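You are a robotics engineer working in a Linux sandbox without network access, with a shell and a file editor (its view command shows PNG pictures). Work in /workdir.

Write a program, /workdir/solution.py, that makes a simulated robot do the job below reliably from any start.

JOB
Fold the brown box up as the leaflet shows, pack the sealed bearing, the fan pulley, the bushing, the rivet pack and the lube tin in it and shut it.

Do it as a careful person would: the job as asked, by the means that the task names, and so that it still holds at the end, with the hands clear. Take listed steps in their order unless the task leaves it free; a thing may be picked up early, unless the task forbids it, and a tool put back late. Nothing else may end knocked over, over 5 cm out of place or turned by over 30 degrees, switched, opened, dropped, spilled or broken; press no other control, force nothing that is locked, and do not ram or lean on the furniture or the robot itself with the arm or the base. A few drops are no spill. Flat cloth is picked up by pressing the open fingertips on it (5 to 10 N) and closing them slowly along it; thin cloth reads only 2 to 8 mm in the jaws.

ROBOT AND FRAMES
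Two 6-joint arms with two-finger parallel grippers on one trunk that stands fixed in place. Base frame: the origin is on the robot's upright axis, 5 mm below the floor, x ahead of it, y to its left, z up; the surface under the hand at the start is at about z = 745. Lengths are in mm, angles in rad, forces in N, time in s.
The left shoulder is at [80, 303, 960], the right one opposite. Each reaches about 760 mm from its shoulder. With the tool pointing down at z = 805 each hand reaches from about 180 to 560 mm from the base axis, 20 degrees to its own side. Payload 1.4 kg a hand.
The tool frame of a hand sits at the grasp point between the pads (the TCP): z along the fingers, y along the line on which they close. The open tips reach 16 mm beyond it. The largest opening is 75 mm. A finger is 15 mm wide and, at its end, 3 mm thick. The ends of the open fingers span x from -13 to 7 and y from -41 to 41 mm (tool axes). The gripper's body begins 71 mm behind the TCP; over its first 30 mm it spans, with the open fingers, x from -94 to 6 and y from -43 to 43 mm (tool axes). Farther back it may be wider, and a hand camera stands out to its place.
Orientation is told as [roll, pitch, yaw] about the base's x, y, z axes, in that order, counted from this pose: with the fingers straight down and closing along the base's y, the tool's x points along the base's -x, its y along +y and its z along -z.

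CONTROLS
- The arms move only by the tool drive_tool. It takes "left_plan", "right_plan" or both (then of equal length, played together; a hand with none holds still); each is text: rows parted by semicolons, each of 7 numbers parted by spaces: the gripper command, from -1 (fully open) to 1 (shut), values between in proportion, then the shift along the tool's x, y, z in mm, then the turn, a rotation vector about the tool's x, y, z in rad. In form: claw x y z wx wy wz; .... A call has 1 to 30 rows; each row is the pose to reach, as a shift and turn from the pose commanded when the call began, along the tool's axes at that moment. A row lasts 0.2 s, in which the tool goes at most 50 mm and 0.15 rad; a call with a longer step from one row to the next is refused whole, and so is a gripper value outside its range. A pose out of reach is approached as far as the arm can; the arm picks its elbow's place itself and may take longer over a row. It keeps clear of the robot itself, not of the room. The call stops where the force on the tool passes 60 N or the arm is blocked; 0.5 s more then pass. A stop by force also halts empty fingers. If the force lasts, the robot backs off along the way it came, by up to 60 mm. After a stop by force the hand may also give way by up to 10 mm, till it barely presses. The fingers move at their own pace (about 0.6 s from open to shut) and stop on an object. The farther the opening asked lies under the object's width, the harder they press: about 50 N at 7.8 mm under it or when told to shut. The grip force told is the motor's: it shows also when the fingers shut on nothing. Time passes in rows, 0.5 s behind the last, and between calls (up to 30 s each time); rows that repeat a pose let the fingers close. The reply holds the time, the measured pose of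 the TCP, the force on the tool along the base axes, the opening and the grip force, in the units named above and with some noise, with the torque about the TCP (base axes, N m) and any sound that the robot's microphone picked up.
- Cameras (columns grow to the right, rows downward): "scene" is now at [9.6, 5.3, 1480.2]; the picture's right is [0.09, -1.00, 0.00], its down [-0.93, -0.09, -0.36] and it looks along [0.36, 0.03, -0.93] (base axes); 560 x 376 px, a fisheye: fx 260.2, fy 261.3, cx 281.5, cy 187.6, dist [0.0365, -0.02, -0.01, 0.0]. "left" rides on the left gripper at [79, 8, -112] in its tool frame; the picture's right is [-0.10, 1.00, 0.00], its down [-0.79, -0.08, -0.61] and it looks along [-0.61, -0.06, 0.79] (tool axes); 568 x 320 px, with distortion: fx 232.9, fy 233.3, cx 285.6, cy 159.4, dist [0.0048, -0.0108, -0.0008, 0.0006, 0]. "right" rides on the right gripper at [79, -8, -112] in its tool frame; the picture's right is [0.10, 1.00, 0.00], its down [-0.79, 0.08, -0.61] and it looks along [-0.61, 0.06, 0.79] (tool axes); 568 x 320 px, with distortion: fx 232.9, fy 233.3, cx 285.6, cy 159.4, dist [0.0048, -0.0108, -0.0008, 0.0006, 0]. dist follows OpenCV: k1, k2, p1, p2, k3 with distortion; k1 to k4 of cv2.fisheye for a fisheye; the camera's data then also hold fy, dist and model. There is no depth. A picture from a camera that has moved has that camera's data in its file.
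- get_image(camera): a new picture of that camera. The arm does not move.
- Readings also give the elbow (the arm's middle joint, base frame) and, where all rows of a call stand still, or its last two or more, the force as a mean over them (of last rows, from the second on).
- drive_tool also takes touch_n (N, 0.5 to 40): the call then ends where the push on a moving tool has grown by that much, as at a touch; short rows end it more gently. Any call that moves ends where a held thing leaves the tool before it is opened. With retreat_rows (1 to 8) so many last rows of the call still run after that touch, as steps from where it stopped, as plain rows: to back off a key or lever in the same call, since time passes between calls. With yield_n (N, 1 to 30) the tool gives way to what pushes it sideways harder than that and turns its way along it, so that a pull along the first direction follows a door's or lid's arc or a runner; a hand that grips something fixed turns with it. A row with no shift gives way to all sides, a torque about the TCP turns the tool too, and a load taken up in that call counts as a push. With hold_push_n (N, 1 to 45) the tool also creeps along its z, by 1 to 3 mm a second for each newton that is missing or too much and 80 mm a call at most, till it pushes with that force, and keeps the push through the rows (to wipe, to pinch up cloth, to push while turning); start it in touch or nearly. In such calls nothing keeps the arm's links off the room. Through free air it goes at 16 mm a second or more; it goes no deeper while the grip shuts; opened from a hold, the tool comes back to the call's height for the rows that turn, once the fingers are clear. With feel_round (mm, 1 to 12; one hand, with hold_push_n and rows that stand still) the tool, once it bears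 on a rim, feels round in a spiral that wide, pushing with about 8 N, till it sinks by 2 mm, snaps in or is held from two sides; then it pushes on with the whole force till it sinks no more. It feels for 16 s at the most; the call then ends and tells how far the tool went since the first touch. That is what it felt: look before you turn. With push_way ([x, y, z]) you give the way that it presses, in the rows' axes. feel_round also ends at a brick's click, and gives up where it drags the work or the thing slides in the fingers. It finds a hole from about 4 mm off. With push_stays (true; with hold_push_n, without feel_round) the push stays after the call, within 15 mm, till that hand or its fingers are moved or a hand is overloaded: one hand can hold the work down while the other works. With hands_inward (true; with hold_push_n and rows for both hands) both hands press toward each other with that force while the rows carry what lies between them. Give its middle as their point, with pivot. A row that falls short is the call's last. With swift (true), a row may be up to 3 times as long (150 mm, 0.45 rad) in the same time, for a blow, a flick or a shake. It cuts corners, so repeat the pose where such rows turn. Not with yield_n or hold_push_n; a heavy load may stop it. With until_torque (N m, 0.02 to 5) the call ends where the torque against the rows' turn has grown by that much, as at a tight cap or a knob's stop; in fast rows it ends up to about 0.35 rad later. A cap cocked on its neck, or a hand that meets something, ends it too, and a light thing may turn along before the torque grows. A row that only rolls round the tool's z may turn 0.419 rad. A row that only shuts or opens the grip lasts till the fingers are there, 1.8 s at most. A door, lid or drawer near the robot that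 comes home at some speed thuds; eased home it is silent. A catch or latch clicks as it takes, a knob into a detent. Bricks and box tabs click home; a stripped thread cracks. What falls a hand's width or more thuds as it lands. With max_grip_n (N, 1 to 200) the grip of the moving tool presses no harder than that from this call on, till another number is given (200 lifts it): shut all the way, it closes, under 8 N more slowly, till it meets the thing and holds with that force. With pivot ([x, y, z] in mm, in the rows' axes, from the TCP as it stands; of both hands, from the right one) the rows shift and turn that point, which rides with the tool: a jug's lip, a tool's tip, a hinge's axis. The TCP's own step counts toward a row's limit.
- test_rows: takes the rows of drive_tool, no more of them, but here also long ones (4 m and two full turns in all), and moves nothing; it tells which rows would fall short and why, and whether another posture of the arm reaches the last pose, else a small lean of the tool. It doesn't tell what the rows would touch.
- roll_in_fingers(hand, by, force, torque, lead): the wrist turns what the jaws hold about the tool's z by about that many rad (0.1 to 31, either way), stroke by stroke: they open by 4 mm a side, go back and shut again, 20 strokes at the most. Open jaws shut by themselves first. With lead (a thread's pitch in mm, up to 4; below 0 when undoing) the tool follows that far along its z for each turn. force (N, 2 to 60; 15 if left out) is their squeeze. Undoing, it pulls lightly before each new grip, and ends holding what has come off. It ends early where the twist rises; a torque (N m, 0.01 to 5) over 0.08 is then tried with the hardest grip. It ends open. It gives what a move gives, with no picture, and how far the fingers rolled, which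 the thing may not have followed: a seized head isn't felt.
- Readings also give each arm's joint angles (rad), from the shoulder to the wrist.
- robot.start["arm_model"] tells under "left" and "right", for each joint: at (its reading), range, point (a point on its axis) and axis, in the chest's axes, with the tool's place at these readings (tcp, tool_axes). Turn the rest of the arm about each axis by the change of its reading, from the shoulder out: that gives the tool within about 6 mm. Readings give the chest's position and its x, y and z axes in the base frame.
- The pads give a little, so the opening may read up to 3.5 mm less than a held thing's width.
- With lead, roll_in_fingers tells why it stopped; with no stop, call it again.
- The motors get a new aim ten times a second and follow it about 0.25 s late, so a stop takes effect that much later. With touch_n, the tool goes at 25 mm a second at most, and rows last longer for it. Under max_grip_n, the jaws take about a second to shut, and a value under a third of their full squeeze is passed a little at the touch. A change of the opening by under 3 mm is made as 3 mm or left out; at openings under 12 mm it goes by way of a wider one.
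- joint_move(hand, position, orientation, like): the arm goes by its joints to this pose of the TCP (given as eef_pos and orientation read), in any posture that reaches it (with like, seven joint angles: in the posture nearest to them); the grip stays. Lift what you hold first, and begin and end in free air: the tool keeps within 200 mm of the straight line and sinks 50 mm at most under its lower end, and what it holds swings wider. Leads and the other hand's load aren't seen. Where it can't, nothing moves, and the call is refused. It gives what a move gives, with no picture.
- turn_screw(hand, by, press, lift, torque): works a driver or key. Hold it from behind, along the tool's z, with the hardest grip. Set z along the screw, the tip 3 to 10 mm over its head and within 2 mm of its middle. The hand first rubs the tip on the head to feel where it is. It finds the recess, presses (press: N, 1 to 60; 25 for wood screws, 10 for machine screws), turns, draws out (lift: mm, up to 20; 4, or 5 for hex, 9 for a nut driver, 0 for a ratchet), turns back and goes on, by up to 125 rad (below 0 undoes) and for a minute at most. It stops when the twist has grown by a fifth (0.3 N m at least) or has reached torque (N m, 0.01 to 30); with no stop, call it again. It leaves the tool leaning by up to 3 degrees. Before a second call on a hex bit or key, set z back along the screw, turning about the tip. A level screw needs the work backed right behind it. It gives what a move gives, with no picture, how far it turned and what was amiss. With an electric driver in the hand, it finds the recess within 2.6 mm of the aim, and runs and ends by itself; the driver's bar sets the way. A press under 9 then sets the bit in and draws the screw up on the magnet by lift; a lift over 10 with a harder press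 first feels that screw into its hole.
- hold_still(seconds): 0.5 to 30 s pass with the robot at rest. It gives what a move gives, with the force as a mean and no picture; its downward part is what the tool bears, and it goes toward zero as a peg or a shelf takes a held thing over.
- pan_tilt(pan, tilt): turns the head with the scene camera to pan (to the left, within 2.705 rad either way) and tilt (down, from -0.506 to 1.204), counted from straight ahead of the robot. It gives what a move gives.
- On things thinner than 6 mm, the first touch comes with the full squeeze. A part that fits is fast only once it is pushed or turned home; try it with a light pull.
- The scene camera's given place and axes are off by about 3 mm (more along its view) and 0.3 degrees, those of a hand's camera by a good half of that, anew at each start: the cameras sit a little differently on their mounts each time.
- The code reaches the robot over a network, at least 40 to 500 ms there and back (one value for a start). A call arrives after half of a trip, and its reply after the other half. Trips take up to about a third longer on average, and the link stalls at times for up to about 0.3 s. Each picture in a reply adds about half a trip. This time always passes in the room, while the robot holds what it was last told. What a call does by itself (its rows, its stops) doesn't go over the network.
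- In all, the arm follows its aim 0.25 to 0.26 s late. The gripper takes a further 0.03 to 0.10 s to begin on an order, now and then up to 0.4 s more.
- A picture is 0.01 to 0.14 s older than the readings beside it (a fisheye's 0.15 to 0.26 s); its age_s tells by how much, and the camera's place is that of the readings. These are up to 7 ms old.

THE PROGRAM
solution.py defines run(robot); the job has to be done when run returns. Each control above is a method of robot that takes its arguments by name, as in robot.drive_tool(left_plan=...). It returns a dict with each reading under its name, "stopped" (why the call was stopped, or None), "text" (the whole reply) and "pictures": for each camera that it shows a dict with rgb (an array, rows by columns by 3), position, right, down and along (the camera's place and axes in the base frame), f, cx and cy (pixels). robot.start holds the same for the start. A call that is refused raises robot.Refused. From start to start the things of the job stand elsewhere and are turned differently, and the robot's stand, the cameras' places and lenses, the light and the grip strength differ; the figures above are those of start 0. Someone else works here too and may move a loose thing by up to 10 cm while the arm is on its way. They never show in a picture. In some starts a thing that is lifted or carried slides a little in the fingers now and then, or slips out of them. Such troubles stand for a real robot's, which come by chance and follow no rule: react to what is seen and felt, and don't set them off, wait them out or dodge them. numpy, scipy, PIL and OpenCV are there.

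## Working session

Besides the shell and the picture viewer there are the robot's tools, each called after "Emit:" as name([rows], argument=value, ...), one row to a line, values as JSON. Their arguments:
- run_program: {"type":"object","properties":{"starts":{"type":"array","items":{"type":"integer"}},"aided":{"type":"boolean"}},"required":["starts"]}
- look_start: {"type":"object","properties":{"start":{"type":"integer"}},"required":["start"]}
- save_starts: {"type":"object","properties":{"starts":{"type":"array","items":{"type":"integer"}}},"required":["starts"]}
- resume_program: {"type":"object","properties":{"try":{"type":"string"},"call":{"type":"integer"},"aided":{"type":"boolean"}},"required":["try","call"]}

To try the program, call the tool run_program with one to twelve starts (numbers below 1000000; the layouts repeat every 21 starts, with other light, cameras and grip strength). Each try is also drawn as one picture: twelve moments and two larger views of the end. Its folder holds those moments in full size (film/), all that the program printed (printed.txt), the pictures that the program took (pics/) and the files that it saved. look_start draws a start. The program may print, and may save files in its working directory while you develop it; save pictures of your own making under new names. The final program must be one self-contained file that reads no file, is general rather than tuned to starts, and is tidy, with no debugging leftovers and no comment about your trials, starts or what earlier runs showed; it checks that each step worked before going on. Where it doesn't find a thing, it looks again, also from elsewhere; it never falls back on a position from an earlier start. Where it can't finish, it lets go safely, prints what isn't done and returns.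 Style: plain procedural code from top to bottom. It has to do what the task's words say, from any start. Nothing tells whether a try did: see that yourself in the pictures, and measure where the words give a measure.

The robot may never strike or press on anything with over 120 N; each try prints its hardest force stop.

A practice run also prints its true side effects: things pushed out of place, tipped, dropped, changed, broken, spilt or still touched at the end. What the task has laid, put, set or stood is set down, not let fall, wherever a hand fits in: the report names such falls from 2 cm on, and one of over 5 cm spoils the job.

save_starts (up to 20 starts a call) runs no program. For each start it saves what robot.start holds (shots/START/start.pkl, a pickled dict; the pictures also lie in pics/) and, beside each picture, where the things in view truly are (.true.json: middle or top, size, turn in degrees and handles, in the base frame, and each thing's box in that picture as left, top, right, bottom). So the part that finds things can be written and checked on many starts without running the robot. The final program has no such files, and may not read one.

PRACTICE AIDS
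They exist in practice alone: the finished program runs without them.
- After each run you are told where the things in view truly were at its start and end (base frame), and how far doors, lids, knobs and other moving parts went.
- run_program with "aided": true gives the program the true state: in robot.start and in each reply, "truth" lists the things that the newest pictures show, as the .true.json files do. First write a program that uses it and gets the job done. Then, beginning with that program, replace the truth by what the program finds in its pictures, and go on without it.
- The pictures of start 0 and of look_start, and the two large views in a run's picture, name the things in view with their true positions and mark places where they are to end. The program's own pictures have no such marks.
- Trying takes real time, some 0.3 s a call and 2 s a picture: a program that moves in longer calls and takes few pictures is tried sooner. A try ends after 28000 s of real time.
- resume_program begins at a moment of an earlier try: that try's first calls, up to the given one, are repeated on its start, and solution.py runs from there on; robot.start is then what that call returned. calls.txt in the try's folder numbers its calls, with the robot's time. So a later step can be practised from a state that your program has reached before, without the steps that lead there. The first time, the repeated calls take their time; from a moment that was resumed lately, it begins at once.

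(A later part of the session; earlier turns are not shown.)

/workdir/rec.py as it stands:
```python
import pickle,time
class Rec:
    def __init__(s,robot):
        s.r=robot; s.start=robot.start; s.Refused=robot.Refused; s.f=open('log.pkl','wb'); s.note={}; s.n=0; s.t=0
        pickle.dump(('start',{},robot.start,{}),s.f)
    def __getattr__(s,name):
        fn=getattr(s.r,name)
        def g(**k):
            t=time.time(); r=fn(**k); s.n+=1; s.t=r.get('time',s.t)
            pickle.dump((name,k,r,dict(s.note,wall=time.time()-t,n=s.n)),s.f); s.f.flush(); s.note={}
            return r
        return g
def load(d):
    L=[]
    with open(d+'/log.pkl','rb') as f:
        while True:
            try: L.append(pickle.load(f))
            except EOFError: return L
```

```bash
cd /workdir && sed -n 1,330p src/j_fold.py
```

```text
# ---------------------------------------------------------------- folding

SET = 0.59                      # the share of a fold that stays when it has been held for some seconds
PINCH_PRESS = 33.0
EDGE_SQUEEZES = 21, 28, 17      # tried in turn: a weak squeeze loses a flat edge, a strong one drags the fingertip


def crease_point(name, option, finger, spot, roll, gap, force=(0, 0), skew=0.0):
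    """The jaws lie across a crease, with the tip of the outer (1) or inner (-1) finger at a spot.

    The spot and the force are counted outward and upward from the crease; the roll leans the hand inward.
    """
    along, flip, pitch = option
    hinge, axis, outward, up = hinge_frame(name)
    R = turn(axis, roll) @ turn(EZ, flip * skew) @ hand_axes(flip * outward, pitch)
    return place(hinge + along * axis + spot[0] * outward + spot[1] * up, R,
                 fingertip(finger * flip * gap / 2, pitch), gap, force[0] * outward + force[1] * up)


def crease_options(alongs, *more):
    return list(product(alongs, (1, -1), PITCHES, *more))


def crease_cost(along, flip, pitch, roll=-0.35):
    return abs(along) / 200 + abs(pitch - 0.2) / 2 + abs(roll + 0.35) / 2


def polar(radius, angle):
    return radius * vec(np.cos(angle), np.sin(angle))


def pinch_point(name, option, anchor, roll, gap, press=0.0, order=None, push=0.0):
    """The inner fingertip stands this far inside a crease, and the hand is rolled about it.

    The jaws are a little askew, so that the outer finger meets the card's edge with its lowest corner.
    """
    p, R, _, force = crease_point(name, option, -1, (-anchor, CARD / 2), roll, gap, (-push, -press), 2.5 * DEG)
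    return p, R, order or gap, force


def pinch_task(name, width, roll):
    def keys(*option):
        return [shifted(pinch_point(name, option, 67 - width, 15 * DEG, 75), 55 * EZ),
                pinch_point(name, option, 67 - width, 0, 75, PINCH_PRESS),
                pinch_point(name, option, 67 - width, roll, 65, PINCH_PRESS - 4),
                pinch_point(name, option, 45, 28 * DEG, 25, PINCH_PRESS - 4)]

    def cost(along, flip, pitch):
        return abs(along) / 200 + pitch / 2 + 0.12 * world.vain_strokes[name].count((flip, pitch))

    return list(product((-25, 0, 25), (1, -1), vec(2, 10, 20) * DEG)), keys, cost


def meet_edge(arm, at, flip):
    """Close the outer fingertip onto a flat edge, just clear of the table, and set it down; returns the roll."""
    def height():
        return 75 * flip * tool_pose(arm)[1][2, 1]

    def outer_load():
        force, torque = arm.read_force @ arm.read_R, 1000 * arm.read_torque @ arm.read_R
        return 0.5 + flip * (torque[0] + 16 * force[1]) / min(force[2], -1) / arm.read_gap

    def outer_tip():
        return tool_point(arm, vec(0, flip * arm.read_gap / 2, 16))

    def tilt(way, done):
        step = true_joints_for(arm, *at(0.01 * way, 75)[:2]) - true_joints_for(arm, *at(0, 75)[:2])
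        steps.append("%.1f/%d" % (height(), round(10 * outer_load())))  # DEV
        for _ in range(16):
            if not done():
                send_rows([arm], np.array([[np.r_[arm.command + step, arm.gap]]]))
                steps.append(".")  # DEV

    def is_down():
        return outer_load() > np.interp(height() - on_table, (-0.4, -0.3, 0.1, 0.2), (-1, 0.1, 0.2, 0.65))

    steps = []  # DEV
    tilt(-1, lambda: outer_load() > 0.15 or height() < -5)
    on_table = height()
    for _ in range(3):
        clear = height() + 0.4
        tilt(1, lambda: outer_load() < (0.1 if height() > clear else -0.05))
        gap = grip(arm, 45, 9)
        grip(arm, gap - 3, 9)
        stop = outer_tip()
        grip(arm, gap - 3, 17)
        steps.append("[%.1f %.1f %.1f]" % (gap, gap - arm.read_gap, flip * (stop - outer_tip()) @ arm.read_R[:, 1]))  # DEV
        if flip * (stop - outer_tip()) @ arm.read_R[:, 1] < 0.65:       # the edge is a harder stop than friction is
            break
    tilt(-1, is_down)
    log("  tilt", " ".join(steps).replace(" .", ".") + " %.1f/%d" % (height(), round(10 * outer_load())), arm.read_grip)  # DEV
    return height() / 75


def land(arm, at, roll, outward):
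    """Press a fingertip down on its spot, anew if it comes down beside it; returns how far outward it stands."""
    aside = np.zeros(3)
    for again in (False, True):
        if again:
            move(arm, at(roll, 75, 4))
        move(arm, shifted(at(roll, 75), 45 * EZ + aside), shifted(at(roll, 75), 8 * EZ + aside), step=10, free=True)
        move(arm, *[(p + aside, *others) for p, *others in (at(roll, 75, press) for press in (0, 4, 22))],
             at(roll, 75, PINCH_PRESS), step=3)
        miss = -lag(arm, arm.aim) @ outward
        world.landings = getattr(world, "landings", "") * again + " %d" % round(miss)  # DEV
        if -3 < miss < 5:
            break
        aside = -0.8 * np.clip(miss, -15, 15) * outward
    return miss


def pinch(arm, name, option, width, start, angle, roll):
    """One stroke toward an angle: one fingertip pins the card while the other carries the panel's edge over.

    Returns the angle that the stroke should have reached, or 0 if the edge got away at once.
    """
    anchor, flat = min(67 - width * np.cos(start), width + 3, 48), start < 21 * DEG

    def at(*arguments):
        return pinch_point(name, option, anchor, *arguments)

    def slant(now):
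        return np.arcsin(np.minimum(np.sin(start) + anchor / width * np.sin(now), 0.995))

    def span(now):
        return anchor * np.cos(now) + width * np.cos(slant(now))

    outward, push = hinge_frame(name)[2], world.edge_push
    pushed = push  # DEV
    landed = land(arm, at, (-3.6 if flat else 2) / 75, outward)
    if flat:
        # Only friction lifts a flat edge: the jaws keep closing, to squeeze as hard as the inner fingertip holds.
        rolls = np.linspace(meet_edge(arm, at, option[1]) + DEG, roll, 40)
        first = arm.read_gap  # DEV
        gaps = span(rolls) + np.clip(arm.read_gap - span(0), -8, 3)
        orders = gaps - np.interp(rolls / DEG, (-1, 3, 12, 30), (6.2, 7.5, 10, 14))
        play(arm, [at(now, gap, PINCH_PRESS + push, order, push) for now, gap, order in zip(rolls, gaps, orders)],
             hold=2, max_grip_n=EDGE_SQUEEZES[len(world.vain_strokes[name]) % 3])
        caught = arm.read_grip > 1
    else:
        caught = grip(arm, 45, 9) > 47 or start > 40 * DEG
        first = arm.read_gap  # DEV
        least = anchor * np.cos(roll) + max(width * np.cos(angle - roll), 2) + 1
        move(arm, *[at(now, span(now), PINCH_PRESS, max(span(now) - 14, least), push / 3)
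                    for now in np.linspace(0, roll, 8)[1:]], step=8, hold=2, max_grip_n=11)
    reached = min(roll + slant(roll), angle) * caught
    slid = lag(arm, at(roll, arm.read_gap)) @ outward + landed
    if slid > 15:
        world.most_push = max(push - 2, -2)
    if flat and arm.in_step:        # the push is right when the fingertip and the card begin to slide together
        push += 3 * (slid < (-9 if reached else -6))
    world.edge_push = min(push, world.most_push)
    lever = anchor + min(slid - landed + 3, 0)
    if reached and lever > 36 and angle > roll + np.pi / 2:
        gap = max((lever * np.sin(angle) + CARD / 2 * (1 + np.cos(angle))) / np.sin(angle - roll), 14.2)
        for less in (0, 3.5, 7):
            move(arm, at(roll, gap - less, PINCH_PRESS, gap - less - 2), step=3, hold=2, max_grip_n=25)
            if name not in WALLS or arm.read_grip > 1.5:    # a side is far enough over when its ears resist
                break
        if name in WALLS or arm.read_grip < 3:              # a wing resists only if it is pushed next to its crease
            reached = angle
    if reached == angle:
        wait(8)
    show(arm, "pinch%s, %.0f %s%d %s want %.0f" % (world.landings, anchor, "pe"[int(flat)], pushed, vec(first, arm.read_gap, arm.read_grip, slid), reached / DEG), fingertip(-option[1] * arm.read_gap / 2, option[2]))  # DEV
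    move(arm, at(roll - 3 * DEG, 75, 20), at(roll - 11 * DEG, 75, 3), shifted(at(15 * DEG, 75), 6 * EZ), step=5)
    move(arm, shifted(at(15 * DEG, 75), 55 * EZ), free=True)
    if not arm.in_step:
        take_control(arm)
    world.strokes[name].append(reached)
    world.vain_strokes[name] = [] if reached else world.vain_strokes[name] + [option[1:]]
    return reached


def fold_panel(name, angle):
    """Fold a panel to an angle, stroke by stroke."""
    width = PANELS[name].width * world.x[SIZE]
    arm, option = take_places("fold the " + name, pinch_task(name, width, 31 * DEG))
    pose, strokes = world.x[POSE], world.strokes[name]
    for _ in range(8):
        lifted = any(strokes[-2:]) or angle_of(name) > 33 * DEG
        start = np.clip(angle_of(name), 0, (90 if lifted else 5) * DEG)
        reached = pinch(arm, name, option, width, start, angle, 31 * DEG)
        expect(name, max(strokes) * (SET if angle in strokes else 0.5), (7 if reached else 15) * DEG)
        look(arm)
        if reached == angle or pose_distance(pose, world.x[POSE]) > 25 or len(world.vain_strokes[name]) % 4 == 3:
            break
    if strokes.count(angle) > 1 and angle_of(name) > SET * angle / 2:
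        world.x[crease(name)] = SET * angle         # seen edge-on, an upright panel shows its angle poorly
    leave(arm)


def lift_inner_wall():
    arm, option = take_places("fold the wall top", pinch_task("wall top", 53, 42 * DEG))
    start = max(front_angles()[1], 0)
    expect("wall top", 0, 2 * DEG)
    expect("inner wall", max(start, 0.4 * pinch(arm, "wall top", option, 53, start, 75 * DEG, 42 * DEG)))
    look(arm)
    leave(arm)


EAR_SPOTS = {(x, y): 0.2 * (y < 0) for x in (-50, 0, 50) for y in (-155, 200, 280)}


def fold_ear(name, angle):
    """Take an ear loosely between the jaws from above and twist it round its crease, with its side wall upright."""
    side = PANELS[name].parent
    start, first_side = angle_of(name), angle_of(side)

    def at(option, now, gap=8.0, side_angle=np.pi / 2):
        flip, lean, heading = option
        hinge, axis, outward, inward = hinge_frame(name, with_angles({side: side_angle}))
        along = blend(outward, inward, now)
        R = turn(blend(EX, EY, heading), lean) @ hand_axes(flip * unit(cross(along, EZ)))
        return place(hinge + 37 * along, R, vec(-8, 0, 16), gap + 20 * abs(R[:, 1] @ axis))

    def keys(*option):
        first = at(option, start, 30, first_side)
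        return [shifted(first, 55 * EZ), first] + [at(option, now) for now in np.linspace(start, angle, 4)[1:]]

    options = list(product((1, -1), vec(0, 7, 14, 20) * DEG, np.arange(-150, -29, 30) * DEG))
    arm, option = take_places("fold the " + name, (options, keys, lambda _, lean, __: 2 * lean),
                              holding(EAR_SPOTS, 18), [name])
    move(arm, keys(*option)[1], at(option, start), step=10, hold=1, free=True, max_grip_n=40)
    work(arm, [at(option, now) for now in np.linspace(start, angle, 19)], 14)
    show(arm, "ear", vec(-8, 0, 16))  # DEV
    wait(7)
    stays = SET * (angle - 5 * DEG)
    work(arm, [at(option, now, gap) for now, gap in np.linspace((angle, 8), (stays, 36), 8)[1:]], 16)
    move(arm, shifted(arm.aim, 40 * EZ), shifted(arm.aim, 60 * EZ, 75))
    expect(name, stays)
    expect(side, 79 * DEG, 5 * DEG)
    look(arm)
    leave(arm)


def front_angles():
    wall, top, inner = (world.x[crease(name)] for name in FRONT)
    return wall, top + inner


FLOOR_SPOTS = {(x, y): abs(x) / 400 + 0.25 * (y > 90) for x in (-30, 0, 30) for y in (25, 50, 70, 115)}


def raise_front():
    """Take the lifted inner wall between the pads and carry it up till the front wall stands."""
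    wall, hem = front_angles()

    def at(option, wall, gap=0.0, pull=0.0):
        slope = 48 * DEG + wall / 2
        return crease_point("front wall", option, 1, polar(55, wall) + polar(27, slope), slope - np.pi / 2, gap,
                            polar(pull, wall + np.pi / 2))

    def under(option, away):
        slope = max(wall + hem, 50 * DEG)
        edge = polar(55, wall) + polar(46, wall + hem) - (0, CARD / 2)
        spot = edge - polar(min((edge[1] - 1) / np.sin(slope), 22), slope) + away
        return crease_point("front wall", option, 1, spot, slope - np.pi / 2, 36)

    def keys(*option):
        return [under(option, (35, 45)), under(option, (2, 0)), at(option, 60 * DEG, 40),
                at(option, 90 * DEG)]

    arm, option = take_places("raise the front wall", (crease_options((-25, 0, 25)), keys, crease_cost),
                              holding(FLOOR_SPOTS, 25), FRONT)
    wall, hem = front_angles()
    if wall + hem < 8 * DEG:
        raise Failed("the inner wall lies flat")
    move(arm, under(option, (24, 1)), step=10, free=True)
    move(arm, under(option, (1, 0)), step=5)
    show(arm, "under", fingertip(option[1] * 18, option[2]))  # DEV
    work(arm, between(arm.aim, at(option, wall), 8), max_grip_n=30, hold=2)
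    show(arm, "clamp %s" % arm.read_gap, fingertip(0, option[2]))  # DEV
    if arm.read_gap < 1:
        for name in FRONT[1:]:
            expect(name, 0, 2 * DEG)
        raise Failed("the fingers missed the inner wall")
    bend(arm, [at(option, now, pull=3.5) for now in np.linspace(wall + 0.1, 90 * DEG, 15)])
    wait(7)
    work(arm, [at(option, now * DEG) for now in (80, 70, 60)], 12)
    grip(arm, 40, 30)
    move(arm, shifted(arm.aim, 45 * EZ, 75))
    expect("front wall", 48 * DEG)
    expect("inner wall", hem)
    look(arm)
    leave(arm)


HEM_ROLL = -28 * DEG
RAIL, RAIL_PITCH = vec(-84, 0, -66), -28 * DEG      # the gripper's far rail, and the pitch that sets it on a wall


def hem_push(option, wall, hem, effort=1.0, away=(0, 0)):
    """The inner fingertip pushes on the inner wall, and the outer finger is just outside the front wall."""
    slope = (wall + hem) / DEG
    spot = polar(55, wall) + polar(35, wall + hem) + polar(CARD / 2, wall + hem - np.pi / 2) + away
    gap = np.interp(slope, (180, 200), (42, 35))
    force = effort * polar(np.interp(slope, (100, 170, 205), (1.5, 7, 12)), min(slope + 100, 270) * DEG)
    return crease_point("front wall", option, -1, spot, HEM_ROLL, gap, force)


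def hem_squeeze(option, share):
    """The outer fingertip stays on the front wall while the jaws shut and the hand comes upright."""
    roll = (1 - share) * HEM_ROLL
    return crease_point("front wall", option, 1, (CARD / 2, 23), roll, 36 - 27 * share, polar(14, roll - np.pi / 2))


def hem_press(option, press, gap=0.0):
    """The jaws are round the doubled front wall, and the gripper's rail presses on its top."""
    p, R, _, force = crease_point("front wall", (*option[:2], RAIL_PITCH), 0, (-3.5, 17), 0.0, gap, (0, -press))
    return p, R, gap, np.r_[force[:3], RAIL]


def roll_hem():
    """Push the inner wall over the ears, squeeze it against the front wall and press its tabs home."""
    wall, hem = front_angles()

    def keys(*option):
        return [hem_push(option, wall, hem, 0, (15, lift)) for lift in (45, 5)] \
            + [hem_push(option, np.pi / 2, np.pi / 2), hem_squeeze(option, 1), hem_press(option, 50)]

    options = [(-flip * along, flip, pitch) for along, flip, pitch in crease_options((40, 55))]
    arm, option = take_places("roll the inner wall over", (options, keys, lambda _, __, pitch: abs(pitch) / 2),
                              holding(FLOOR_SPOTS, 22), FRONT + FRONT_EARS)
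    move(arm, keys(*option)[1], step=10, free=True, max_grip_n=200)
    hems = np.maximum(np.linspace(55 * DEG, 120 * DEG, 14), hem)
    work(arm, [hem_push(option, *state) for state in np.linspace((wall, hem, 0.5), (82 * DEG, hems[0], 1), 8)]
         + [hem_push(option, 85 * DEG, now) for now in hems], 9, hold=3)
    for effort in (1.4, 1.8):
        hem_state(arm, "down")  # DEV
        if tool_point(arm, fingertip(0, option[2]))[2] > box_point(0, 0, 35)[2]:
```

```bash
cd /workdir && sed -n 330,640p src/j_fold.py
```

```text
        if tool_point(arm, fingertip(0, option[2]))[2] > box_point(0, 0, 35)[2]:
            work(arm, [hem_push(option, 85 * DEG, hems[-1], effort)], hold=4)
    hem_state(arm, "down")  # DEV
    squeezes = [hem_squeeze(option, share) for share in np.linspace(0, 1, 9)]
    work(arm, [(p, R, (gap - 4) * (gap > 16), force) for p, R, gap, force in squeezes], 4, hold=10)
    hem_state(arm, "squeeze")  # DEV
    if 5 < arm.read_gap < 21:
        lock_hem(arm, option)
    move(arm, shifted(arm.aim, 0))
    move(arm, shifted(arm.aim, 0, 40.0 if world.locked else 75.0), hold=2, max_grip_n=30)
    move(arm, shifted(arm.aim, 70 * EZ), step=10)
    angles = (90, 82, 98, 90, 90, 89, 89) if world.locked else (50, 25, 72)
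    for name, angle in zip(FRONT + FRONT_EARS + WALLS[:2], angles):
        expect(name, angle * DEG, DEG if world.locked else 7 * DEG)
    leave(arm)


def lock_hem(arm, option):
    """Squeeze the walls together, ease the grip so that they can slide in it, and press till the tabs click."""
    clicks = world.clicks
    work(arm, [hem_press(option, 6)], 4, hold=2, max_grip_n=4)
    for _ in range(4):
        if arm.read_grip > 15:                  # a grip that does not ease has to be taken anew
            grip(arm, 14, 200)
        work(arm, [hem_press(option, 4)], hold=9, max_grip_n=200)
        hem_state(arm, "tight")  # DEV
        for force in (14, 26, 36, 45, 51):
            work(arm, [hem_press(option, force)], hold=9, max_grip_n=4)
            hem_state(arm, "press %d" % force)  # DEV
            if world.clicks - clicks >= 2:
                world.locked = True
            if world.locked or arm.read_gap < 5:
                return
            if arm.read_grip > 15:
                break


def lid_angles():
    return vec(world.x[crease("back wall")], world.x[crease("lid")])


def lid_is_bent():
    return angle_of("lid") > 35 * DEG


def lid_ridge(wall, lid):
    """Where the flap's crease is, counted from the back wall's crease."""
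    return polar(48, wall) + polar(173, wall + lid)


TRAY_SPOTS = {(x, y): abs(x) / 200 for x in (-30, 0, 30) for y in (-40, -20, 0, 30)}


def lift_lid():
    """Lift the lid by its upright flap, so that a finger gets under it."""
    flap = angle_of("flap")

    def at(option, slope, gap):
        *posture, _, follow = option
        roll = max(follow * slope + flap - 92 * DEG, -40 * DEG)
        spot = lid_ridge(0.8 * slope, 0.2 * slope) + polar(18, slope + flap) + polar(min(gap / 2, 9), roll)
        return crease_point("back wall", posture, 1, spot, roll, gap)

    def keys(*option):
        first = at(option, 0, 30)
        return [shifted(first, -55 * first[1][:, 2]), first, at(option, option[3], 0)]

    def cost(along, flip, pitch, top, follow):
        return crease_cost(along, flip, pitch) + 1.5 * (70 * DEG - top) + 1.5 * (1 - follow)

    options = crease_options((-25, 0, 25), vec(70, 62, 54) * DEG, (1, 0.7))
    arm, option = take_places("lift the lid", (options, keys, cost), holding(TRAY_SPOTS, 15), LID)
    top = option[3]
    move(arm, at(option, 0, 30), step=10, free=True)
    grip(arm, 0, 20)
    work(arm, [at(option, now, 0) for now in np.linspace(0, top, 10)], 15)
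    wait(7)
    work(arm, [at(option, now, 0) for now in np.linspace(top, 0.35 * top, 6)], 15)
    grip(arm, 40, 20)
    move(arm, shifted(arm.aim, -50 * arm.aim[1][:, 2], 75))
    expect("back wall", 26 * DEG)
    expect("lid", 0, 3 * DEG)
    look(arm)
    leave(arm)


def lid_push(option, angles, away=0.0, force=(0, 0), gap=0.0):
    """A fingertip lies against the lid's outer face near the flap; the other one takes over as the lid sinks."""
    along, twist, pitch = option
    hinge, axis, outward, up = hinge_frame("back wall")
    slope = np.sum(angles)
    lean = np.interp(slope / DEG, (20, 90), (36, 25)) * DEG
    spot = lid_ridge(*angles) - polar(26, max(slope, np.pi / 2 - lean)) + polar(CARD / 2 + away, slope - np.pi / 2)
    R = turn(axis, -lean - 17 * DEG * abs(np.sin(twist))) @ turn(outward, pitch) @ turn(EZ, twist) @ hand_axes(-axis)
    first, second = (vec(6 * np.cos(twist), side * np.sign(twist) * gap / 2, 16) for side in (1, -1))
    normal = blend(outward, up, slope - np.pi / 2)
    sunk = max(normal @ R @ (first - second), 0)
    tip = hinge + along * axis + spot[0] * outward + max(spot[1], 14) * up + sunk * normal
    return tip - R @ first, R, gap, np.r_[force[0] * outward + force[1] * up, second if sunk else first]


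LID_OPTIONS = list(product((-20, 0, 20), vec(-90, -60, -30, 0, 30, 60, 90) * DEG, vec(-25, -12, 0, 12, 25) * DEG))


def lid_cost(along, _, pitch):
    return abs(along) / 100 + abs(pitch) / 2


def raise_back():
    """Push the lid up from behind till the back wall stands, and keep it there to set the creases."""
    start, end = np.minimum(lid_angles(), vec(20, 0) * DEG), vec(90, 25) * DEG

    def keys(*option):
        first = lid_push(option, start, 12)
        return [shifted(first, 45 * hinge_frame("back wall")[2] + 15 * EZ), first,
                lid_push(option, end / 2), lid_push(option, end)]

    arm, option = take_places("raise the back wall", (LID_OPTIONS, keys, lid_cost), holding(TRAY_SPOTS, 15), LID)
    move(arm, keys(*option)[1], step=10, free=True)
    work(arm, [lid_push(option, now) for now in np.r_[np.linspace(start, (end[0], 15 * DEG), 14), [end]]], 14)
    wait(9)
    work(arm, [lid_push(option, now) for now in np.linspace(end, 0.4 * end, 8)], 25)
    move(arm, shifted(arm.aim, 60 * hinge_frame("back wall")[2]))
    expect("back wall", 48 * DEG)
    expect("lid", 11 * DEG, 4 * DEG)
    leave(arm)


def straddle(option, slope, ahead, depth, force=(0, 0), gap=None, finger=1, slid=0.0):
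    """The inner fingertip lies on the sloping lid; the outer one is this far ahead of its end and under its face."""
    gap = gap or np.interp(depth, (28, 36), (58, 75))
    tilt = np.arcsin(depth / gap)
    spot = (slid - 183, 48) + polar(173 + ahead, slope * DEG) + polar(CARD / 2 - depth, slope * DEG + np.pi / 2)
    if finger < 0:
        spot = spot - polar(gap, slope * DEG - tilt)
    return crease_point("front wall", option, finger, spot, slope * DEG - tilt, gap, force)


def front_stop(option, away=0.0, height=30.0):
    """The shut fingers stand against the outside of the front wall."""
    return crease_point("front wall", option, 0, (5 + away, height), -38 * DEG, 0.0)


def back_stop(option, away=0.0, push=0.0, height=26.0):
    """The shut fingers lean against the top of the back wall."""
    hinge, axis, outward, up = hinge_frame("back wall")
    R = turn(axis, -7 * DEG) @ turn(outward, option[2]) @ hand_axes(-np.sign(option[1]) * outward)
    return place(hinge + (10 + away) * outward + (height + 20) * up, R, vec(-6, 0, -4), 0.0,
                 -push * (outward + 0.35 * up))


def swing_angles(count):
    """The angles that the back wall and the lid go through, from where they rest, as the lid is pushed over."""
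    wall, lid = lid_angles()
    slopes = np.r_[np.linspace(min(wall + lid, 53 * DEG), 135 * DEG, count - 1), 152 * DEG]
    walls = np.minimum(wall + 0.6 * (slopes - wall - lid), np.pi / 2)
    return np.c_[walls, slopes - walls]


def swing_keys(*option):
    first, *others = (lid_push(option, now, away, gap=55) for now, away in zip(swing_angles(3), (20, 0, 0)))
    return [shifted(first, 45 * hinge_frame("back wall")[2]), first, *others, back_stop(option, 0, 10)]


def tuck_keys(*option):
    return [front_stop(option, 30, 70), front_stop(option), shifted(straddle(option, 21, 24, 34), 55 * EZ),
            straddle(option, 12, -10, 30, (-8, -2)), straddle(option, 0, 12, -8, (0, -14), 75, -1)]


SWING = [option for option in LID_OPTIONS if abs(option[1]) > 1], swing_keys, lid_cost
TUCK = crease_options([0]), tuck_keys, crease_cost


def plan_shutting(parts):
    """The rating, arm and option for the hand in front of the box, and those for the hand behind it."""
    return [(ranked(*task, [arm], parts, card_blocks(LID)) or [(0, arm, None)])[0]
            for task, arm in ((TUCK, world.front_arm), (SWING, other(world.front_arm)))]


def place_for_shutting(pull):
    place_box([TUCK, SWING], lambda: min(plan[0] for plan in plan_shutting([])), pull)


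# A pad carries the flap's edge along this arc, to crease the flap further.
FLAP_ARC = (34, 43), (19, 43), (4, 45), (-9, 45), (-18, 44), (-18, 44), (-18, 44)


def tuck_flap(front, grasp, back, option):
    """Bend the flap against the hand behind the box, lower it behind the front wall and press the lid home.

    The box slides easily and the creases differ, so the hand behind tells where the box is, and the forces
    are adjusted step by step by how far the hand in front lags.
    """
    outward, force, slid = hinge_frame("back wall")[2], vec(0, 2), 0.0

    def both(front_point, back_point, rows):
        room = 0 if front.in_step and back.in_step else 10 * outward        # they came too close
        play_joints([track(front, between(front.aim, front_point, rows)),
                     track(back, [(p + room, *others) for p, *others in between(back.aim, back_point, rows)])])
        front.aim, back.aim = front_point, back_point
        lid_state(front, back, force)  # DEV

    def step(slope, ahead, depth, rows=2):
        nonlocal force, slid
        both(straddle(grasp, slope, ahead, depth, -force, slid=slid), back_stop(option, -6, force[0] + 2), rows)
        slid = lag(back, back_stop(option, -2)) @ outward
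        wanted = [straddle(grasp, slope, ahead, depth, finger=finger, slid=slid) for finger in (1, -1)]
        lags = vec(lag(front, wanted[0]) @ outward, -lag(front, wanted[1])[2])
        force = np.clip(force + (0.17, 0.33) * np.clip(lags, -8, 8), (0, 1), (7, 12))
        return lags

    def bend_and_lower(last):
        force[:] = 0, 2
        step(21, 32, 27, 5)
        force[0] = 0.7
        for ahead in (16, 7, 0):
            step(21, ahead, 29)
        try:
            return any(step(20, last, 28)[0] < 3 for _ in range(6)) \
                and any(step(slope, last, 27)[1] < 3 and slope < 10 for slope in (16, 12, 9, 9, 9, 9))
        except Failed:                          # the robot stops an arm that pushes in vain
            return False

    for last in (-7, -9, -12):
        if bend_and_lower(last):
            break
        too_flat, force[:] = force[0] > 5.5 and last > -9, (0, 1)       # the fingertip slid up to the crease
        step(20, 34, 30, 5)
        for ahead, depth in FLAP_ARC + FLAP_ARC[::-1] if too_flat else ():
            step(19, ahead, depth)
    else:
        raise Failed("the flap does not go in")
    both(straddle(grasp, 6, -2, 16, (-0.8 * force[0], -10), 62, slid=slid), back.aim, 3)
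    both(straddle(grasp, 0, 1, -6, (0, -11), 62, -1, slid), back.aim, 4)
    for press in (14, 19, 24):
        slid = lag(back, back_stop(option, -2)) @ outward + 8
        both(straddle(grasp, 0, 12, -8, (0, -press), 75, -1, slid), back_stop(option, -slid, 6), 5)
        if lag(front, front.aim)[2] > -4:
            break
    wait(8)
    slid = lag(back, back_stop(option)) @ outward
    both(front.aim, back_stop(option, -slid, 2), 3)
    both(shifted(front.aim, 0), back.aim, 5)
    both(shifted(front.aim, 50 * EZ), back.aim, 5)
    move_box(world.x[POSE] - (lag(back, back_stop(option)) @ outward) * outward)


def swing_lid(arm, option):
    """Push the lid over from behind; that brings the back wall upright first."""
    travel(arm, swing_keys(*option)[0])
    look(arm)
    move(arm, swing_keys(*option)[1], step=10, free=True)
    *angles, (wall, lid) = swing_angles(9)[1:]
    move(arm, *[lid_push(option, now, gap=55) for now in angles], lid_push(option, (wall, lid), 0, (0, -2), 55),
         step=14)
    expect("back wall", wall, DEG)
    expect("lid", lid)
    look(arm)
    if angle_of("back wall", "lid") < 139 * DEG:
        raise Failed("the lid is caught on its way down")


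def push_back_wall(arm, option):
    """Push the back wall upright, so that the wings of a lid that is bent already get past the back ears."""
    travel(arm, back_stop(option, 90, height=70))
    look(arm)
    move(arm, back_stop(option, 70), back_stop(option, -4, 2), step=8, hold=2)
    expect("back wall", 87 * DEG, 2 * DEG)
    look(arm)


def shut_lid():
    """Swing the lid over, take it over with the other hand and tuck its flap in."""
    place_for_shutting(0.3)
    (_, front, grasp), (_, back, option) = plan_shutting(part_blocks())
    if not (grasp and option):
        raise Failed("the arms have no room to shut the lid")
    log("plan shut", np.round(grasp, 1), np.round(option, 1))  # DEV
    travel(front, front_stop(grasp, 30, 70))
    move(front, front_stop(grasp), max_grip_n=40)
    shut_before = lid_is_bent()
    (push_back_wall if shut_before else swing_lid)(back, option)
    outward, (wall, lid) = hinge_frame("back wall")[2], lid_angles()
    on_lid = straddle(grasp, 21, 34, 34, (0, -1), finger=-1, slid=-48 * np.cos(wall))
    behind, above = np.maximum(lid_ridge(wall, lid) - lid_ridge(np.pi / 2, 69 * DEG), (10, 20))
    move(front, front_stop(grasp, 30), front_stop(grasp, 35, 130 + above),
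         shifted(on_lid, behind * outward + (above + 35) * EZ), step=20)
    move(front, on_lid, step=8)
    if not shut_before:
        move(back, shifted(back.aim, 25 * EZ + 20 * outward), back_stop(option, 40, height=80), back_stop(option, 25),
             step=15)
    take_view(back)  # DEV
    tuck_flap(front, grasp, back, option)
    move(back, back_stop(option), back_stop(option, 40), back_stop(option, 50, height=80), step=6)
    for name in LID[:2]:
        expect(name, np.pi / 2)
    expect("flap", 85 * DEG)
    leave(back)
    if angle_of("back wall", "lid") < 150 * DEG:            # it has sprung open again
        for name, angle in zip(LID, (88, 88, 107)):
            expect(name, SET * angle * DEG, 4 * DEG)
        look()
```

```bash
cd /workdir && cat src/i_work.py && sed -n '/^FACES/,$p' src/g_find.py
```

```text
# ---------------------------------------------------------------- placing the box and the hands

HOLD_GAP = 60.0
GOOD_RATING = 2.6
PITCHES = np.arange(-20, 41, 10) * DEG


def holding(spots, press):
    """The task of pressing both fingertips on flat card, at one of these places in the box frame."""
    def keys(x, y, heading, pitch):
        point = place(box_point(x, y, CARD / 2), hand_axes(blend(EX, EY, heading), pitch),
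                      fingertip(0, pitch), HOLD_GAP, -press * EZ)
        return [shifted(point, 70 * EZ), shifted(point, 0), point]

    options = [(*spot, heading, pitch) for spot, heading, pitch
               in product(spots, np.arange(0, 360, 30) * DEG, vec(-20, 15, 35) * DEG)]
    return options, keys, lambda x, y, *_: spots[x, y]


def swept_blocks(arm, points):
    return [ball for p, R, _, _ in points for ball in arm_blocks(arm, true_joints_for(arm, p, R))]


def plan_hands(task, helping, moving, parts):
    """The best rating, arm and options for a task and for the other hand's task that helps it."""
    best = 0, None, None, None
    for rating, arm, option in ranked(*task, blocks=parts, touched=card_blocks(moving), count=5):
        if not helping:
            return rating, arm, option, None
        if best[0] > rating - 0.1:
            break
        keys = task[1](*option)
        guarded = [ball for p, R, gap, force in keys
                   for ball in guard_blocks(arm, true_joints_for(arm, p, R), gap, force)]
        blocks = parts + card_blocks(flat_panels()) + swept_blocks(arm, keys)
        for second, _, help_option in ranked(*helping, [other(arm)], blocks, guarded=guarded):
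            both = max(min(rating, second) + 0.2 * (rating + second - 6), 0.01)
            if both > best[0]:
                best = both, arm, option, help_option
    return best


def pose_change(start, end):
    return np.concatenate([(end - start)[..., :2], wrap(end - start)[..., 2:]], -1)


def pose_distance(start, end):
    return norm(pose_change(start, end) * [1, 0.7, 170])


def card_on_way(poses, count):
    """Points of the card at so many stages of a slide to each of these poses."""
    stages = world.x[POSE] + np.linspace(0, pose_change(world.x[POSE], poses), count)
    origin, R = box_pose()
    points = (card_points(world.x, SLAB_POINTS[::4], SLAB_PANEL[::4]) - origin) @ R
    return points @ turn(EZ, -stages[..., 2]) + (stages * [1, 1, 0] + origin * EZ)[..., None, :]


def slide_effort():
    """What a slide costs; it is more trouble with a flat or a laden box."""
    return 3 if not upright_walls() else 1 if world.packed else 0.3


def reachable_poses(pull):
    """The present pose and those that the box can be slid to, each with a cost that pulls toward the work pose."""
    poses = world.work_pose + vec(*product(range(-150, 121, 25), range(-320, 321, 40), np.arange(-50, 51, 10) * DEG))
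    points = card_on_way(poses, 4)
    room = distance(points, fixed_blocks()).min(-1)
    overhang = (off_table(points[-1]) * (points[-1, ..., 2] < table_height() + 6)).max(-1)
    steady = np.maximum(off_table(points[-1].mean(-2)), off_table(poses) + 30) < -70
    usable = (room.min(0) > np.minimum(room[0], 20) - 2) & (room[-1] > 20) & steady
    in_way = sum((norm(points[1:, usable] - world.parts[name].centre).min((0, 2)) < 52)
                 * (20 if name in world.unmovable else 0.1) for name in loose_parts())
    efforts = slide_effort() + np.maximum(overhang[usable] - 30, 0) / 150
    poses = np.vstack([world.x[POSE], poses[usable]])
    return poses, pull * pose_distance(poses, world.work_pose) / 200 + np.r_[0, in_way + efforts]


def best_pose(tasks, rating_here, pull):
    """Where the box had best be for one hand's task or for both hands' tasks."""
    poses, costs = reachable_poses(pull)
    shapes = [(*stack([keys(*option) for option in options])[:2], vec(*[cost(*option) for option in options]))
              for options, keys, cost in tasks]

    def in_reach(pose, arm, p, R, option_costs):
        change, origin = pose_change(poses[0], pose), box_pose()[0]
        turning = turn(EZ, change[2])
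        ease = joint_ease(arm, true_joints_for(arm, (p - origin) @ turning.T + origin + change * [1, 1, 0],
                                               turning @ R))
        return ((2 + np.minimum(ease, 1) - option_costs) * (ease > 0)).max()

    hopes, best, best_value, trials = GOOD_RATING - costs, poses[0], -9, 0
    while trials < 30 and hopes.max() > best_value + 0.02:
        k = hopes.argmax()
        reach = vec(*[[in_reach(poses[k], arm, *shape) for arm in world.arms] for shape in shapes])
        bound = np.minimum(reach[0], reach[1:, ::-1].min(0, initial=3)).max()
        if bound > 0 and bound - costs[k] < hopes[k] - 0.01:
            hopes[k] = bound - costs[k]
            continue
        if bound > 0:
            move_box(poses[k])
            rating, trials = min(rating_here(), GOOD_RATING), trials + 1
            move_box(poses[0])
            if rating > 0 and rating - costs[k] > best_value \
                    and (k == 0 or ranked(*slide_task(poses[k]), touched=card_blocks(FRONT))):
                best, best_value = poses[k], rating - costs[k]
            hopes = np.minimum(hopes, max(rating, 1.5) + pose_distance(poses, poses[k]) / 60 - costs)
        hopes[k] = -np.inf
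    return best


def upright_walls():
    return [name for name in WALLS if angle_of(name) > 70 * DEG]


def slide_point(pose, option, share, held=True):
    """The jaws hold a wall, or press on the floor beside it, and have gone this share of the way to a pose."""
    wall, by_wall, lean, *posture = option
    origin, change, angle = box_pose()[0], pose_change(world.x[POSE], pose), angle_of(wall) + lean
    if by_wall:
        p, R, gap, force = crease_point(wall, posture, 0, polar(26, angle), angle - 88 * DEG,
                                        0.0 if held else 26.0 if world.packed else 50.0)
    else:
        p, R, gap, force = crease_point(wall, posture, 0, (-100, CARD / 2), 0.0, 75.0, (0, -12 * held))
    turning = turn(EZ, share * change[2])
    return origin + share * change * [1, 1, 0] + turning @ (p - origin), turning @ R, gap, force


def slide_task(pose):
    def keys(*option):
        return [shifted(slide_point(pose, option, 0, False), 55 * EZ)] \
            + [slide_point(pose, option, share) for share in (0, 0.5, 1)]

    def cost(wall, by_wall, lean, *posture):
        loosens_tabs = world.locked and wall == "front wall"
        return crease_cost(*posture) + (lean + loosens_tabs if by_wall else 1.3)

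    holds = [(wall, 1, 0) for wall in upright_walls()] + [(wall, 0, 0) for wall in WALLS if not world.packed] \
        + [(wall, 1, 24 * DEG) for wall in upright_walls() if max(map(angle_of, FRONT_EARS)) < 30 * DEG]
    return [(*hold, *posture) for hold in holds for posture in crease_options((-60, -30, 0, 30, 60))], keys, cost


def slide_box(pose):
    """Take the box to this x, y and yaw."""
    def at(share, held=True):
        return slide_point(pose, option, share, held)

    arm, option = choose("slide the box", *slide_task(pose),
                         blocks=part_blocks(*world.packed), touched=card_blocks(FRONT))
    travel(arm, shifted(at(0, False), 55 * EZ))
    look(arm)
    move(arm, shifted(at(0, False), 55 * EZ), at(0, False), step=10, free=True)
    move(arm, at(0), hold=8, max_grip_n=25)
    if option[1] and arm.read_gap < 1:
        raise Failed("the fingers missed the " + option[0])
    move(arm, *map(at, np.linspace(0, 1, 7)[1:]), step=10, hold=2, free=bool(option[1]))
    move(arm, at(1, False), hold=3)
    move_box(world.x[POSE] + pose_change(world.x[POSE], pose))
    move(arm, shifted(arm.aim, 40 * EZ), shifted(arm.aim, 70 * EZ, 75.0), step=12)
    leave(arm)


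def place_box(tasks, rating_here, pull=1.0):
    for _ in range(4):
        pose = best_pose(tasks, rating_here, pull)
        if pose_distance(world.x[POSE], pose) < 8:
            break
        log("slide", pose * [1, 1, 1 / DEG])  # DEV
        if make_room([block(point, (0, 0, 0), pad=15) for point in card_on_way(pose, 4)[1:].reshape(-1, 3)]):
            slide_box(pose)


def plan_work(what, task, helping=None, moving=()):
    """The arm and the options for a task and its helping task, with the parts that hinder them put aside."""
    unhindered, arm, option, _ = plan_hands(task, helping, moving, [])
    plan = plan_hands(task, helping, moving, part_blocks())
    if plan[0] < min(unhindered, GOOD_RATING) - 0.2:
        make_room(swept_blocks(arm, task[1](*option)))
        plan = plan_hands(task, helping, moving, part_blocks())
    if not plan[0]:
        raise Failed("the arms have no room to " + what)
    log("plan", what, plan[1].hand[0], np.round(plan[2], 1).tolist(), np.round(plan[3] or [], 1).tolist(), round(plan[0] - 2, 2))  # DEV
    return plan[1:]


def take_places(what, task, helping=None, moving=()):
    """Place the box for a task, put the helping hand in its place and bring the other to its start."""
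    place_box([task, helping] if helping else [task], lambda: plan_hands(task, helping, moving, [])[0])
    arm, option, help_option = plan_work(what, task, helping, moving)
    if helping:
        first, *others = helping[1](*help_option)
        travel(other(arm), first)
        move(other(arm), *others)
    travel(arm, task[1](*option)[0])
    look(arm)
    return arm, option


def work(arm, points, step=6.0, **options):
    """Follow a path while the holding hand leans against its sideways force."""
    path, holder = through(arm.aim, points, step), other(arm)
    p, R, gap, force = holder.aim
    leaning = [(p, R, gap, np.r_[-0.8 * point[3][:2], force[2:]]) for point in path]
    play_joints([track(arm, path), track(holder, leaning)], **options)
    arm.aim, holder.aim = path[-1], leaning[-1]


def bend(arm, points, stride=5):
    """Work along points a few at a time, and adjust their forces by how far the hand lags or leads."""
    effort = 1.0
    efforts = []  # DEV
    for first in range(0, len(points), stride):
        work(arm, [(p, R, gap, force * np.repeat((effort, 1), 3))
                   for p, R, gap, force in points[first:first + stride]], 9)
        q = true_joints(arm)
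        push = joint_loads(arm, q, arm.aim[3])[1]
        behind = push @ (true_joints_for(arm, *arm.aim[:2]) - q) / (push @ (push / STIFFNESS) + 0.02)
        efforts.append("%.1f %s" % (effort * (1 + behind), trs(world.last)))  # DEV
        effort = np.clip(effort * (1 + 0.7 * behind), 0.4, 1.8)
    log(" | ".join(efforts))  # DEV


def leave(arm):
    """Take both hands away from the box."""
    rest(arm)
    holder = other(arm)
    if not at_rest(holder):
        move(holder, shifted(holder.aim, 0), shifted(holder.aim, 70 * EZ), step=20)
        rest(holder)
    take_stock()


FACES = [
    part_face("sealed bearing", (52, 52, 16), (118, 118, 122),
              (52, STEEL, 0), (40, (60, 55, 55), 0), (29, STEEL, 0), (19, (62, 64, 70), 0)),
    part_face("fan pulley", (56, 56, 16), (42, 40, 44),
              (56, (54, 50, 50), 0), (29, (28, 27, 28), 0), (29, (59, 56, 57), 6), (11, (14, 13, 14), 6)),
    part_face("bushing", (38, 38, 17), (92, 70, 38), (38, (160, 115, 60), 0), (20, (45, 35, 25), 0)),
    part_face("rivet pack", (62, 40, 21), DARK_RED, ((62, 40), RED, 0), ((49, 26), (203, 201, 202), 0)),
    part_face("rivet pack", (62, 40, 21), DARK_RED, ((62, 40), RED, 0), doubt=0.1),
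    part_face("rivet pack", (62, 22, 39), DARK_RED, ((62, 22), RED, 0), doubt=0.1),
    part_face("lube tin", (50, 50, 20), (55, 78, 115), (50, (100, 128, 172), 0), ((37, 19), (195, 193, 203), 0)),
    part_face("lube tin", (50, 50, 20), (40, 62, 105), (50, (72, 118, 178), 0), doubt=0.05)]


def features(colour):
    """Brightness and two hues, in which light and colour cast are mere offsets."""
    return np.float32(np.log(colour) @ vec((0.17, 1, 0.7), (0.17, 0, -1.4), (0.17, -1, 0.7)))


def edge_field(image, step):
    """The direction of the edges in a picture of features, whichever side is the brighter."""
    along, across = np.gradient(image, step, axis=(0, 1))
    total = dot(along, along) + dot(across, across) + 0.035 ** 2
    return np.dstack([dot(along, along) - dot(across, across), 2 * dot(along, across)]) / total[..., None]


def likeness(image, pattern, area):
    """For each pixel: 1 if the image round it equals the pattern but for an offset, and 0 if it is unrelated."""
    weights, pattern = area / area.sum(), pattern - pattern[area].mean(0)
    mean, own = correlate(image, weights), dot(pattern, pattern)[area].mean()
    spread = correlate(dot(image, image), weights) - dot(mean, mean)
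    return 2 * sum(correlate(image[..., k], weights * pattern[..., k]) for k in range(image.shape[2])) / (spread + own)


def part_pattern(face, yaw, scale, step, slant, ground):
    """How a part looks at the level of its top, seen at a slant, and which pixels belong to it."""
    size, side, layers = face.size, face.side, face.layers
    grid = level_grid(0, size[0] / 2 + 16 + size[2] * norm(slant), step)[..., :2]
    image, nearest = np.zeros(grid.shape[:2] + (3,)) + ground, np.inf
    for shape, colour, height in [(layers[0][0], side, -share * size[2]) for share in (1, 0.66, 0.33)] + layers:
        points = (grid + height * slant) @ turn(EZ, yaw)[:2, :2] / scale
        outside = norm(points) - shape / 2 if np.isscalar(shape) else (np.abs(points) - vec(*shape) / 2).max(-1)
        image += np.clip(0.5 - outside / step, 0, 1)[..., None] * (colour - image)
        nearest = np.minimum(nearest, outside)
    return features(cv2.GaussianBlur(image, (0, 0), 1.2)), nearest < 8


def match_part(view, face, grid, yaws, scales, slant, ground):
    """For each point of a grid, how well a part fits there, and the yaw and scale at which it does."""
    step, pixels = norm(grid[0, 1] - grid[0, 0]), project(view, grid)
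    image, hidden = features(sample(view.colour, pixels, 4)), sample(view.hidden, pixels, 1)
    edges, options, scores = edge_field(image, step), list(product(yaws, scales)), []
    for yaw, scale in options:
        pattern, area = part_pattern(face, yaw, scale, step, slant, ground)
        scores.append((likeness(image, pattern, area) + likeness(edges, edge_field(pattern, step), area)) / 2)
    return np.max(scores, 0) * (correlate(hidden, area / area.sum()) < 0.3), vec(*options)[np.argmax(scores, 0)]


def yaws_of(face, count):
    return [0.0] if np.isscalar(face.layers[-1][0]) else np.arange(count) * np.pi / count


def find_face(view, face, near, reach, ground, taken):
    size = face.size
    top, camera = near + size[2] * EZ, camera_pose(view, world.x)[0]
    fine = np.clip(0.7 * norm(camera - top) / view.picture["f"], 1, 2.5)
    yaws, scales = yaws_of(face, 9), [1]
    for step, half in ((2.5, reach), (fine, 5)):
        slant = np.clip((camera - top)[:2] / (camera - near)[2], -1.5, 1.5)
        grid = level_grid(top, half + 65, step)
        scores, options = match_part(view, face, grid, yaws, scales, slant, ground)
        for place in taken:
            scores *= norm(grid - place) > 27
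        best = np.unravel_index(np.argmax(scores - (norm(grid - top) > half)), scores.shape)
        top, (yaw, scale) = grid[best], options[best]
        yaws, scales = yaw + vec(-12, -6, 0, 6, 12) * DEG if len(yaws) > 1 else yaws, (0.93, 1, 1.07)
    return SimpleNamespace(name=face.name, centre=top - size[2] / 2 * EZ, size=size * [scale, scale, 1], yaw=yaw,
                           score=scores[best] - face.doubt)


def find_part(view, name, near, reach, ground=TABLE_COLOUR, taken=()):
    """The best fit of a part that stands within reach of a point, other than at the places taken."""
    return max((find_face(view, face, near, reach, ground, taken) for face in FACES if face.name == name),
               key=lambda match: match.score)


def places_but(*names):
    return [part.centre for part in world.parts.values() if part.name not in names]


def least_score(match):
    """How well a match has to fit to be believed."""
    known, least = world.parts.get(match.name), PARTS[match.name]
    if known:
        least += 0.2 * (norm(match.centre - known.centre) > 130)
    elif in_box(match.centre) and world.tray_ready:
        least = 0.48
    return least + 0.12 * sum(mistake.name == match.name and norm(match.centre - mistake.centre) < 30
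                              for mistake in world.mistakes)


def scan_table(view, names, slack=0.0):
    """The credible matches of these parts all over the table, away from the other parts."""
    grid = level_grid(vec(480, 0, table_height() + 18), vec(440, 900), 3)
    free = (off_table(grid) < 20) & (sample(covered(view, world.leaflet), project(view, grid)) == 0)
    matches = []
    for name in names:
        scores = free * np.max([match_part(view, face, grid, yaws_of(face, 4), [1], np.zeros(2), TABLE_COLOUR)[0]
                                - face.doubt for face in FACES if face.name == name], 0)
        for _ in range(3):
            spot = grid.reshape(-1, 3)[scores.argmax()]
            if scores.max() > 0.3:
                matches.append(find_part(view, name, spot - 18 * EZ, 14))
            scores *= norm(grid - spot) > 35
        if name not in world.parts and world.tray_ready:
            matches.append(find_part(view, name, box_point(0, 0, CARD / 2), 110, CARD_COLOUR, places_but(name)))
    return [match for match in matches if match.score > least_score(match) - slack * (not in_box(match.centre))
            and all(norm(match.centre - place) > 30 for place in places_but(*names))]


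def best_set(matches):
    """The best choice among these matches in which no part and no place occurs twice."""
    if not matches:
        return []
    first = max(matches, key=lambda match: match.score)
    shared = [(match.name == first.name) + int(norm(match.centre - first.centre) < 30) for match in matches]
    beside, instead = ([match for match, count in zip(matches, shared) if count < most] for most in (1, 2))
    return max([first] + best_set(beside), best_set(instead), key=lambda choice: sum(match.score for match in choice))


def note_parts(matches):
    for part in matches:
        if part.name not in world.parts or norm(part.centre - world.parts[part.name].centre) > 12: log("saw", part.name, part.centre[:2].round(), "%.2f" % part.score)  # DEV
        world.parts[part.name] = part
```

```bash
cd /workdir && cat ed.py && for s in 231 233 234 236 248 249 250; do echo "== $s"; grep -E "MISPLACED|REDO|AGAIN|TROUBLE|UNPACKED" runs/126_$s/log.txt | cut -c1-140 | head -8; done; cat exp_full.py; cat solution.py
```

```text
def sub(f,*pairs):
    import glob
    f=f if '.' in f else glob.glob('/workdir/src/'+f+'*.py')[0]
    s=open(f).read()
    for a,b in zip(pairs[::2],pairs[1::2]):
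        assert a in s,(f,a); s=s.replace(a,b)
    open(f,'w').write(s)
def cut(f,a,b,new):
    """replace from a up to (not including) b"""
    import glob
    f=f if '.' in f else glob.glob('/workdir/src/'+f+'*.py')[0]
    s=open(f).read(); i=s.index(a); j=s.index(b,i+1) if b else len(s)
    open(f,'w').write(s[:i]+new+s[j:])
== 231
== 233
== 234
== 236
== 248
== 249
== 250
import dev,time
from dev import *
_call,T0=dev.call,time.time()
def call2(*a,**k):
    if time.time()-T0>56*60: raise TimeoutError('dev cut-off')
    return _call(*a,**k)
dev.call=call2
def run(rb): dev.run(rb); checkpoint('end')
import sys,traceback
sys.path.insert(0,'/workdir')
import rec, exp, dev
def run(robot):
    dev.LOGF=open('log.txt','w')
    try: exp.run(rec.Rec(robot))
    except Exception as e:
        t=('EXC',repr(e),[f'{f.name}:{f.lineno}' for f in traceback.extract_tb(e.__traceback__)[1:]]); print(*t); dev.out(*t)grep: runs/126_231/log.txt: No such file or directory
grep: runs/126_233/log.txt: No such file or directory
grep: runs/126_234/log.txt: No such file or directory
grep: runs/126_236/log.txt: No such file or directory
grep: runs/126_248/log.txt: No such file or directory
grep: runs/126_249/log.txt: No such file or directory
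grep: runs/126_250/log.txt: No such file or directory
```

```bash
cd /workdir && ls runs | tail -15; for d in runs/126*; do echo "== $d"; grep -E "MISPLACED|REDO|AGAIN|TROUBLE|UNPACKED" $d/log.txt | cut -c1-120 | head -7; done; cat t45.py
```

```text
125_start224
125_start225
125_start230
126_start231
126_start232
126_start233
126_start234
126_start235
126_start236
126_start238
126_start241
126_start247
126_start248
126_start249
126_start250
== runs/126_start231
MISPLACED fan pulley  -5.498579085163186
PRESS AGAIN
== runs/126_start232
TROUBLE the left arm has no clear route
TROUBLE the left arm has no clear route
TROUBLE the left arm has no clear route
TROUBLE the left arm has no clear route
TROUBLE the left arm has no clear route
TROUBLE the left arm has no clear route
TROUBLE the left arm has no clear route
== runs/126_start233
MISPLACED sealed bearing blind -6.97753167900504
== runs/126_start234
MISPLACED rivet pack  -8.135774889125955
TROUBLE the rivet pack has moved
TROUBLE the flap does not go in
== runs/126_start235
AGAIN 0.18608700618219132 [3.7 5.6]
TROUBLE the lube tin is not where it was seen
== runs/126_start236
MISPLACED rivet pack  -2.8225518280188453
PRESS AGAIN
== runs/126_start238
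TROUBLE the jaws did not get the bushing
TROUBLE the bushing is not where it was seen
TROUBLE the bushing is not where it was seen
== runs/126_start241
TROUBLE the jaws did not get the bushing
TROUBLE a move was cut short: stopped in row 11 (right hand): the force on the tool passed its limit at 77 N (the readin
== runs/126_start247
== runs/126_start248
TROUBLE a move was cut short: stopped in row 15 (right hand): the held thing left the tool; the commanded pose is now th
MISPLACED sealed bearing  -6.8797119161226306
REDO sealed bearing
== runs/126_start249
MISPLACED sealed bearing  -6.018617975839206
== runs/126_start250
TROUBLE the inner wall lies flat
MISPLACED rivet pack blind -11.021459755458991
"""the look at rest after fold_panel, with the panel in doubt"""
import dev,sys,rec,re
from dev import *
from t42 import Replay
from multiprocessing import Pool
def one(d):
    C=re.findall(r'## (\d+) (.*) t\d',open(d+'/log.txt').read()); L={x[3]['n']:x for x in rec.load(d)[1:]}; o=[]; dev.LOGF=open('/dev/null','w')
    for (a,w),(n,_) in zip(C,C[1:]):
        name=w[9:]; n=int(n)
        if name not in('left side','right side','left wing','right wing','flap') or L[n-2][1].get('camera')!='scene': continue
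        undump(L[n-2][3]['world']); world.robot=Replay(L,n-3); world.last=L[n-3][2]; was=angle_of(name); world.doubts={name:11*DEG}
        try: look()
        except Failed: continue
        t=[tr(L[i][2]).get(MY[name]) for i in range(n-4,n+1)]; t=[x for x in t if x is not None]
        if t: o.append((name,d[5:].replace('start',''),n,round(t[-1]),round(was/DEG),round(angle_of(name)/DEG)))
    return o
if __name__=='__main__':
    MY={v:k for k,v in MY.items()}
    O=sum(Pool(2).map(one,sorted(sum([glob.glob(f'runs/{a}*') for a in sys.argv[1:]],[]))),[])
    for name in sorted({x[0] for x in O}):
        S=np.array([x[3:] for x in O if x[0]==name and '213' not in x[1]]); e0,e1=S[:,1]-S[:,0],S[:,2]-S[:,0]
        print(name,len(S),'was',np.percentile(e0,(0,10,50,90,100)).round(),'new',np.percentile(e1,(0,10,50,90,100)).round())
        print('   ',[x[1:] for x in O if x[0]==name and '213' not in x[1] and max(abs(x[4]-x[3]),abs(x[5]-x[3]))>9])
```

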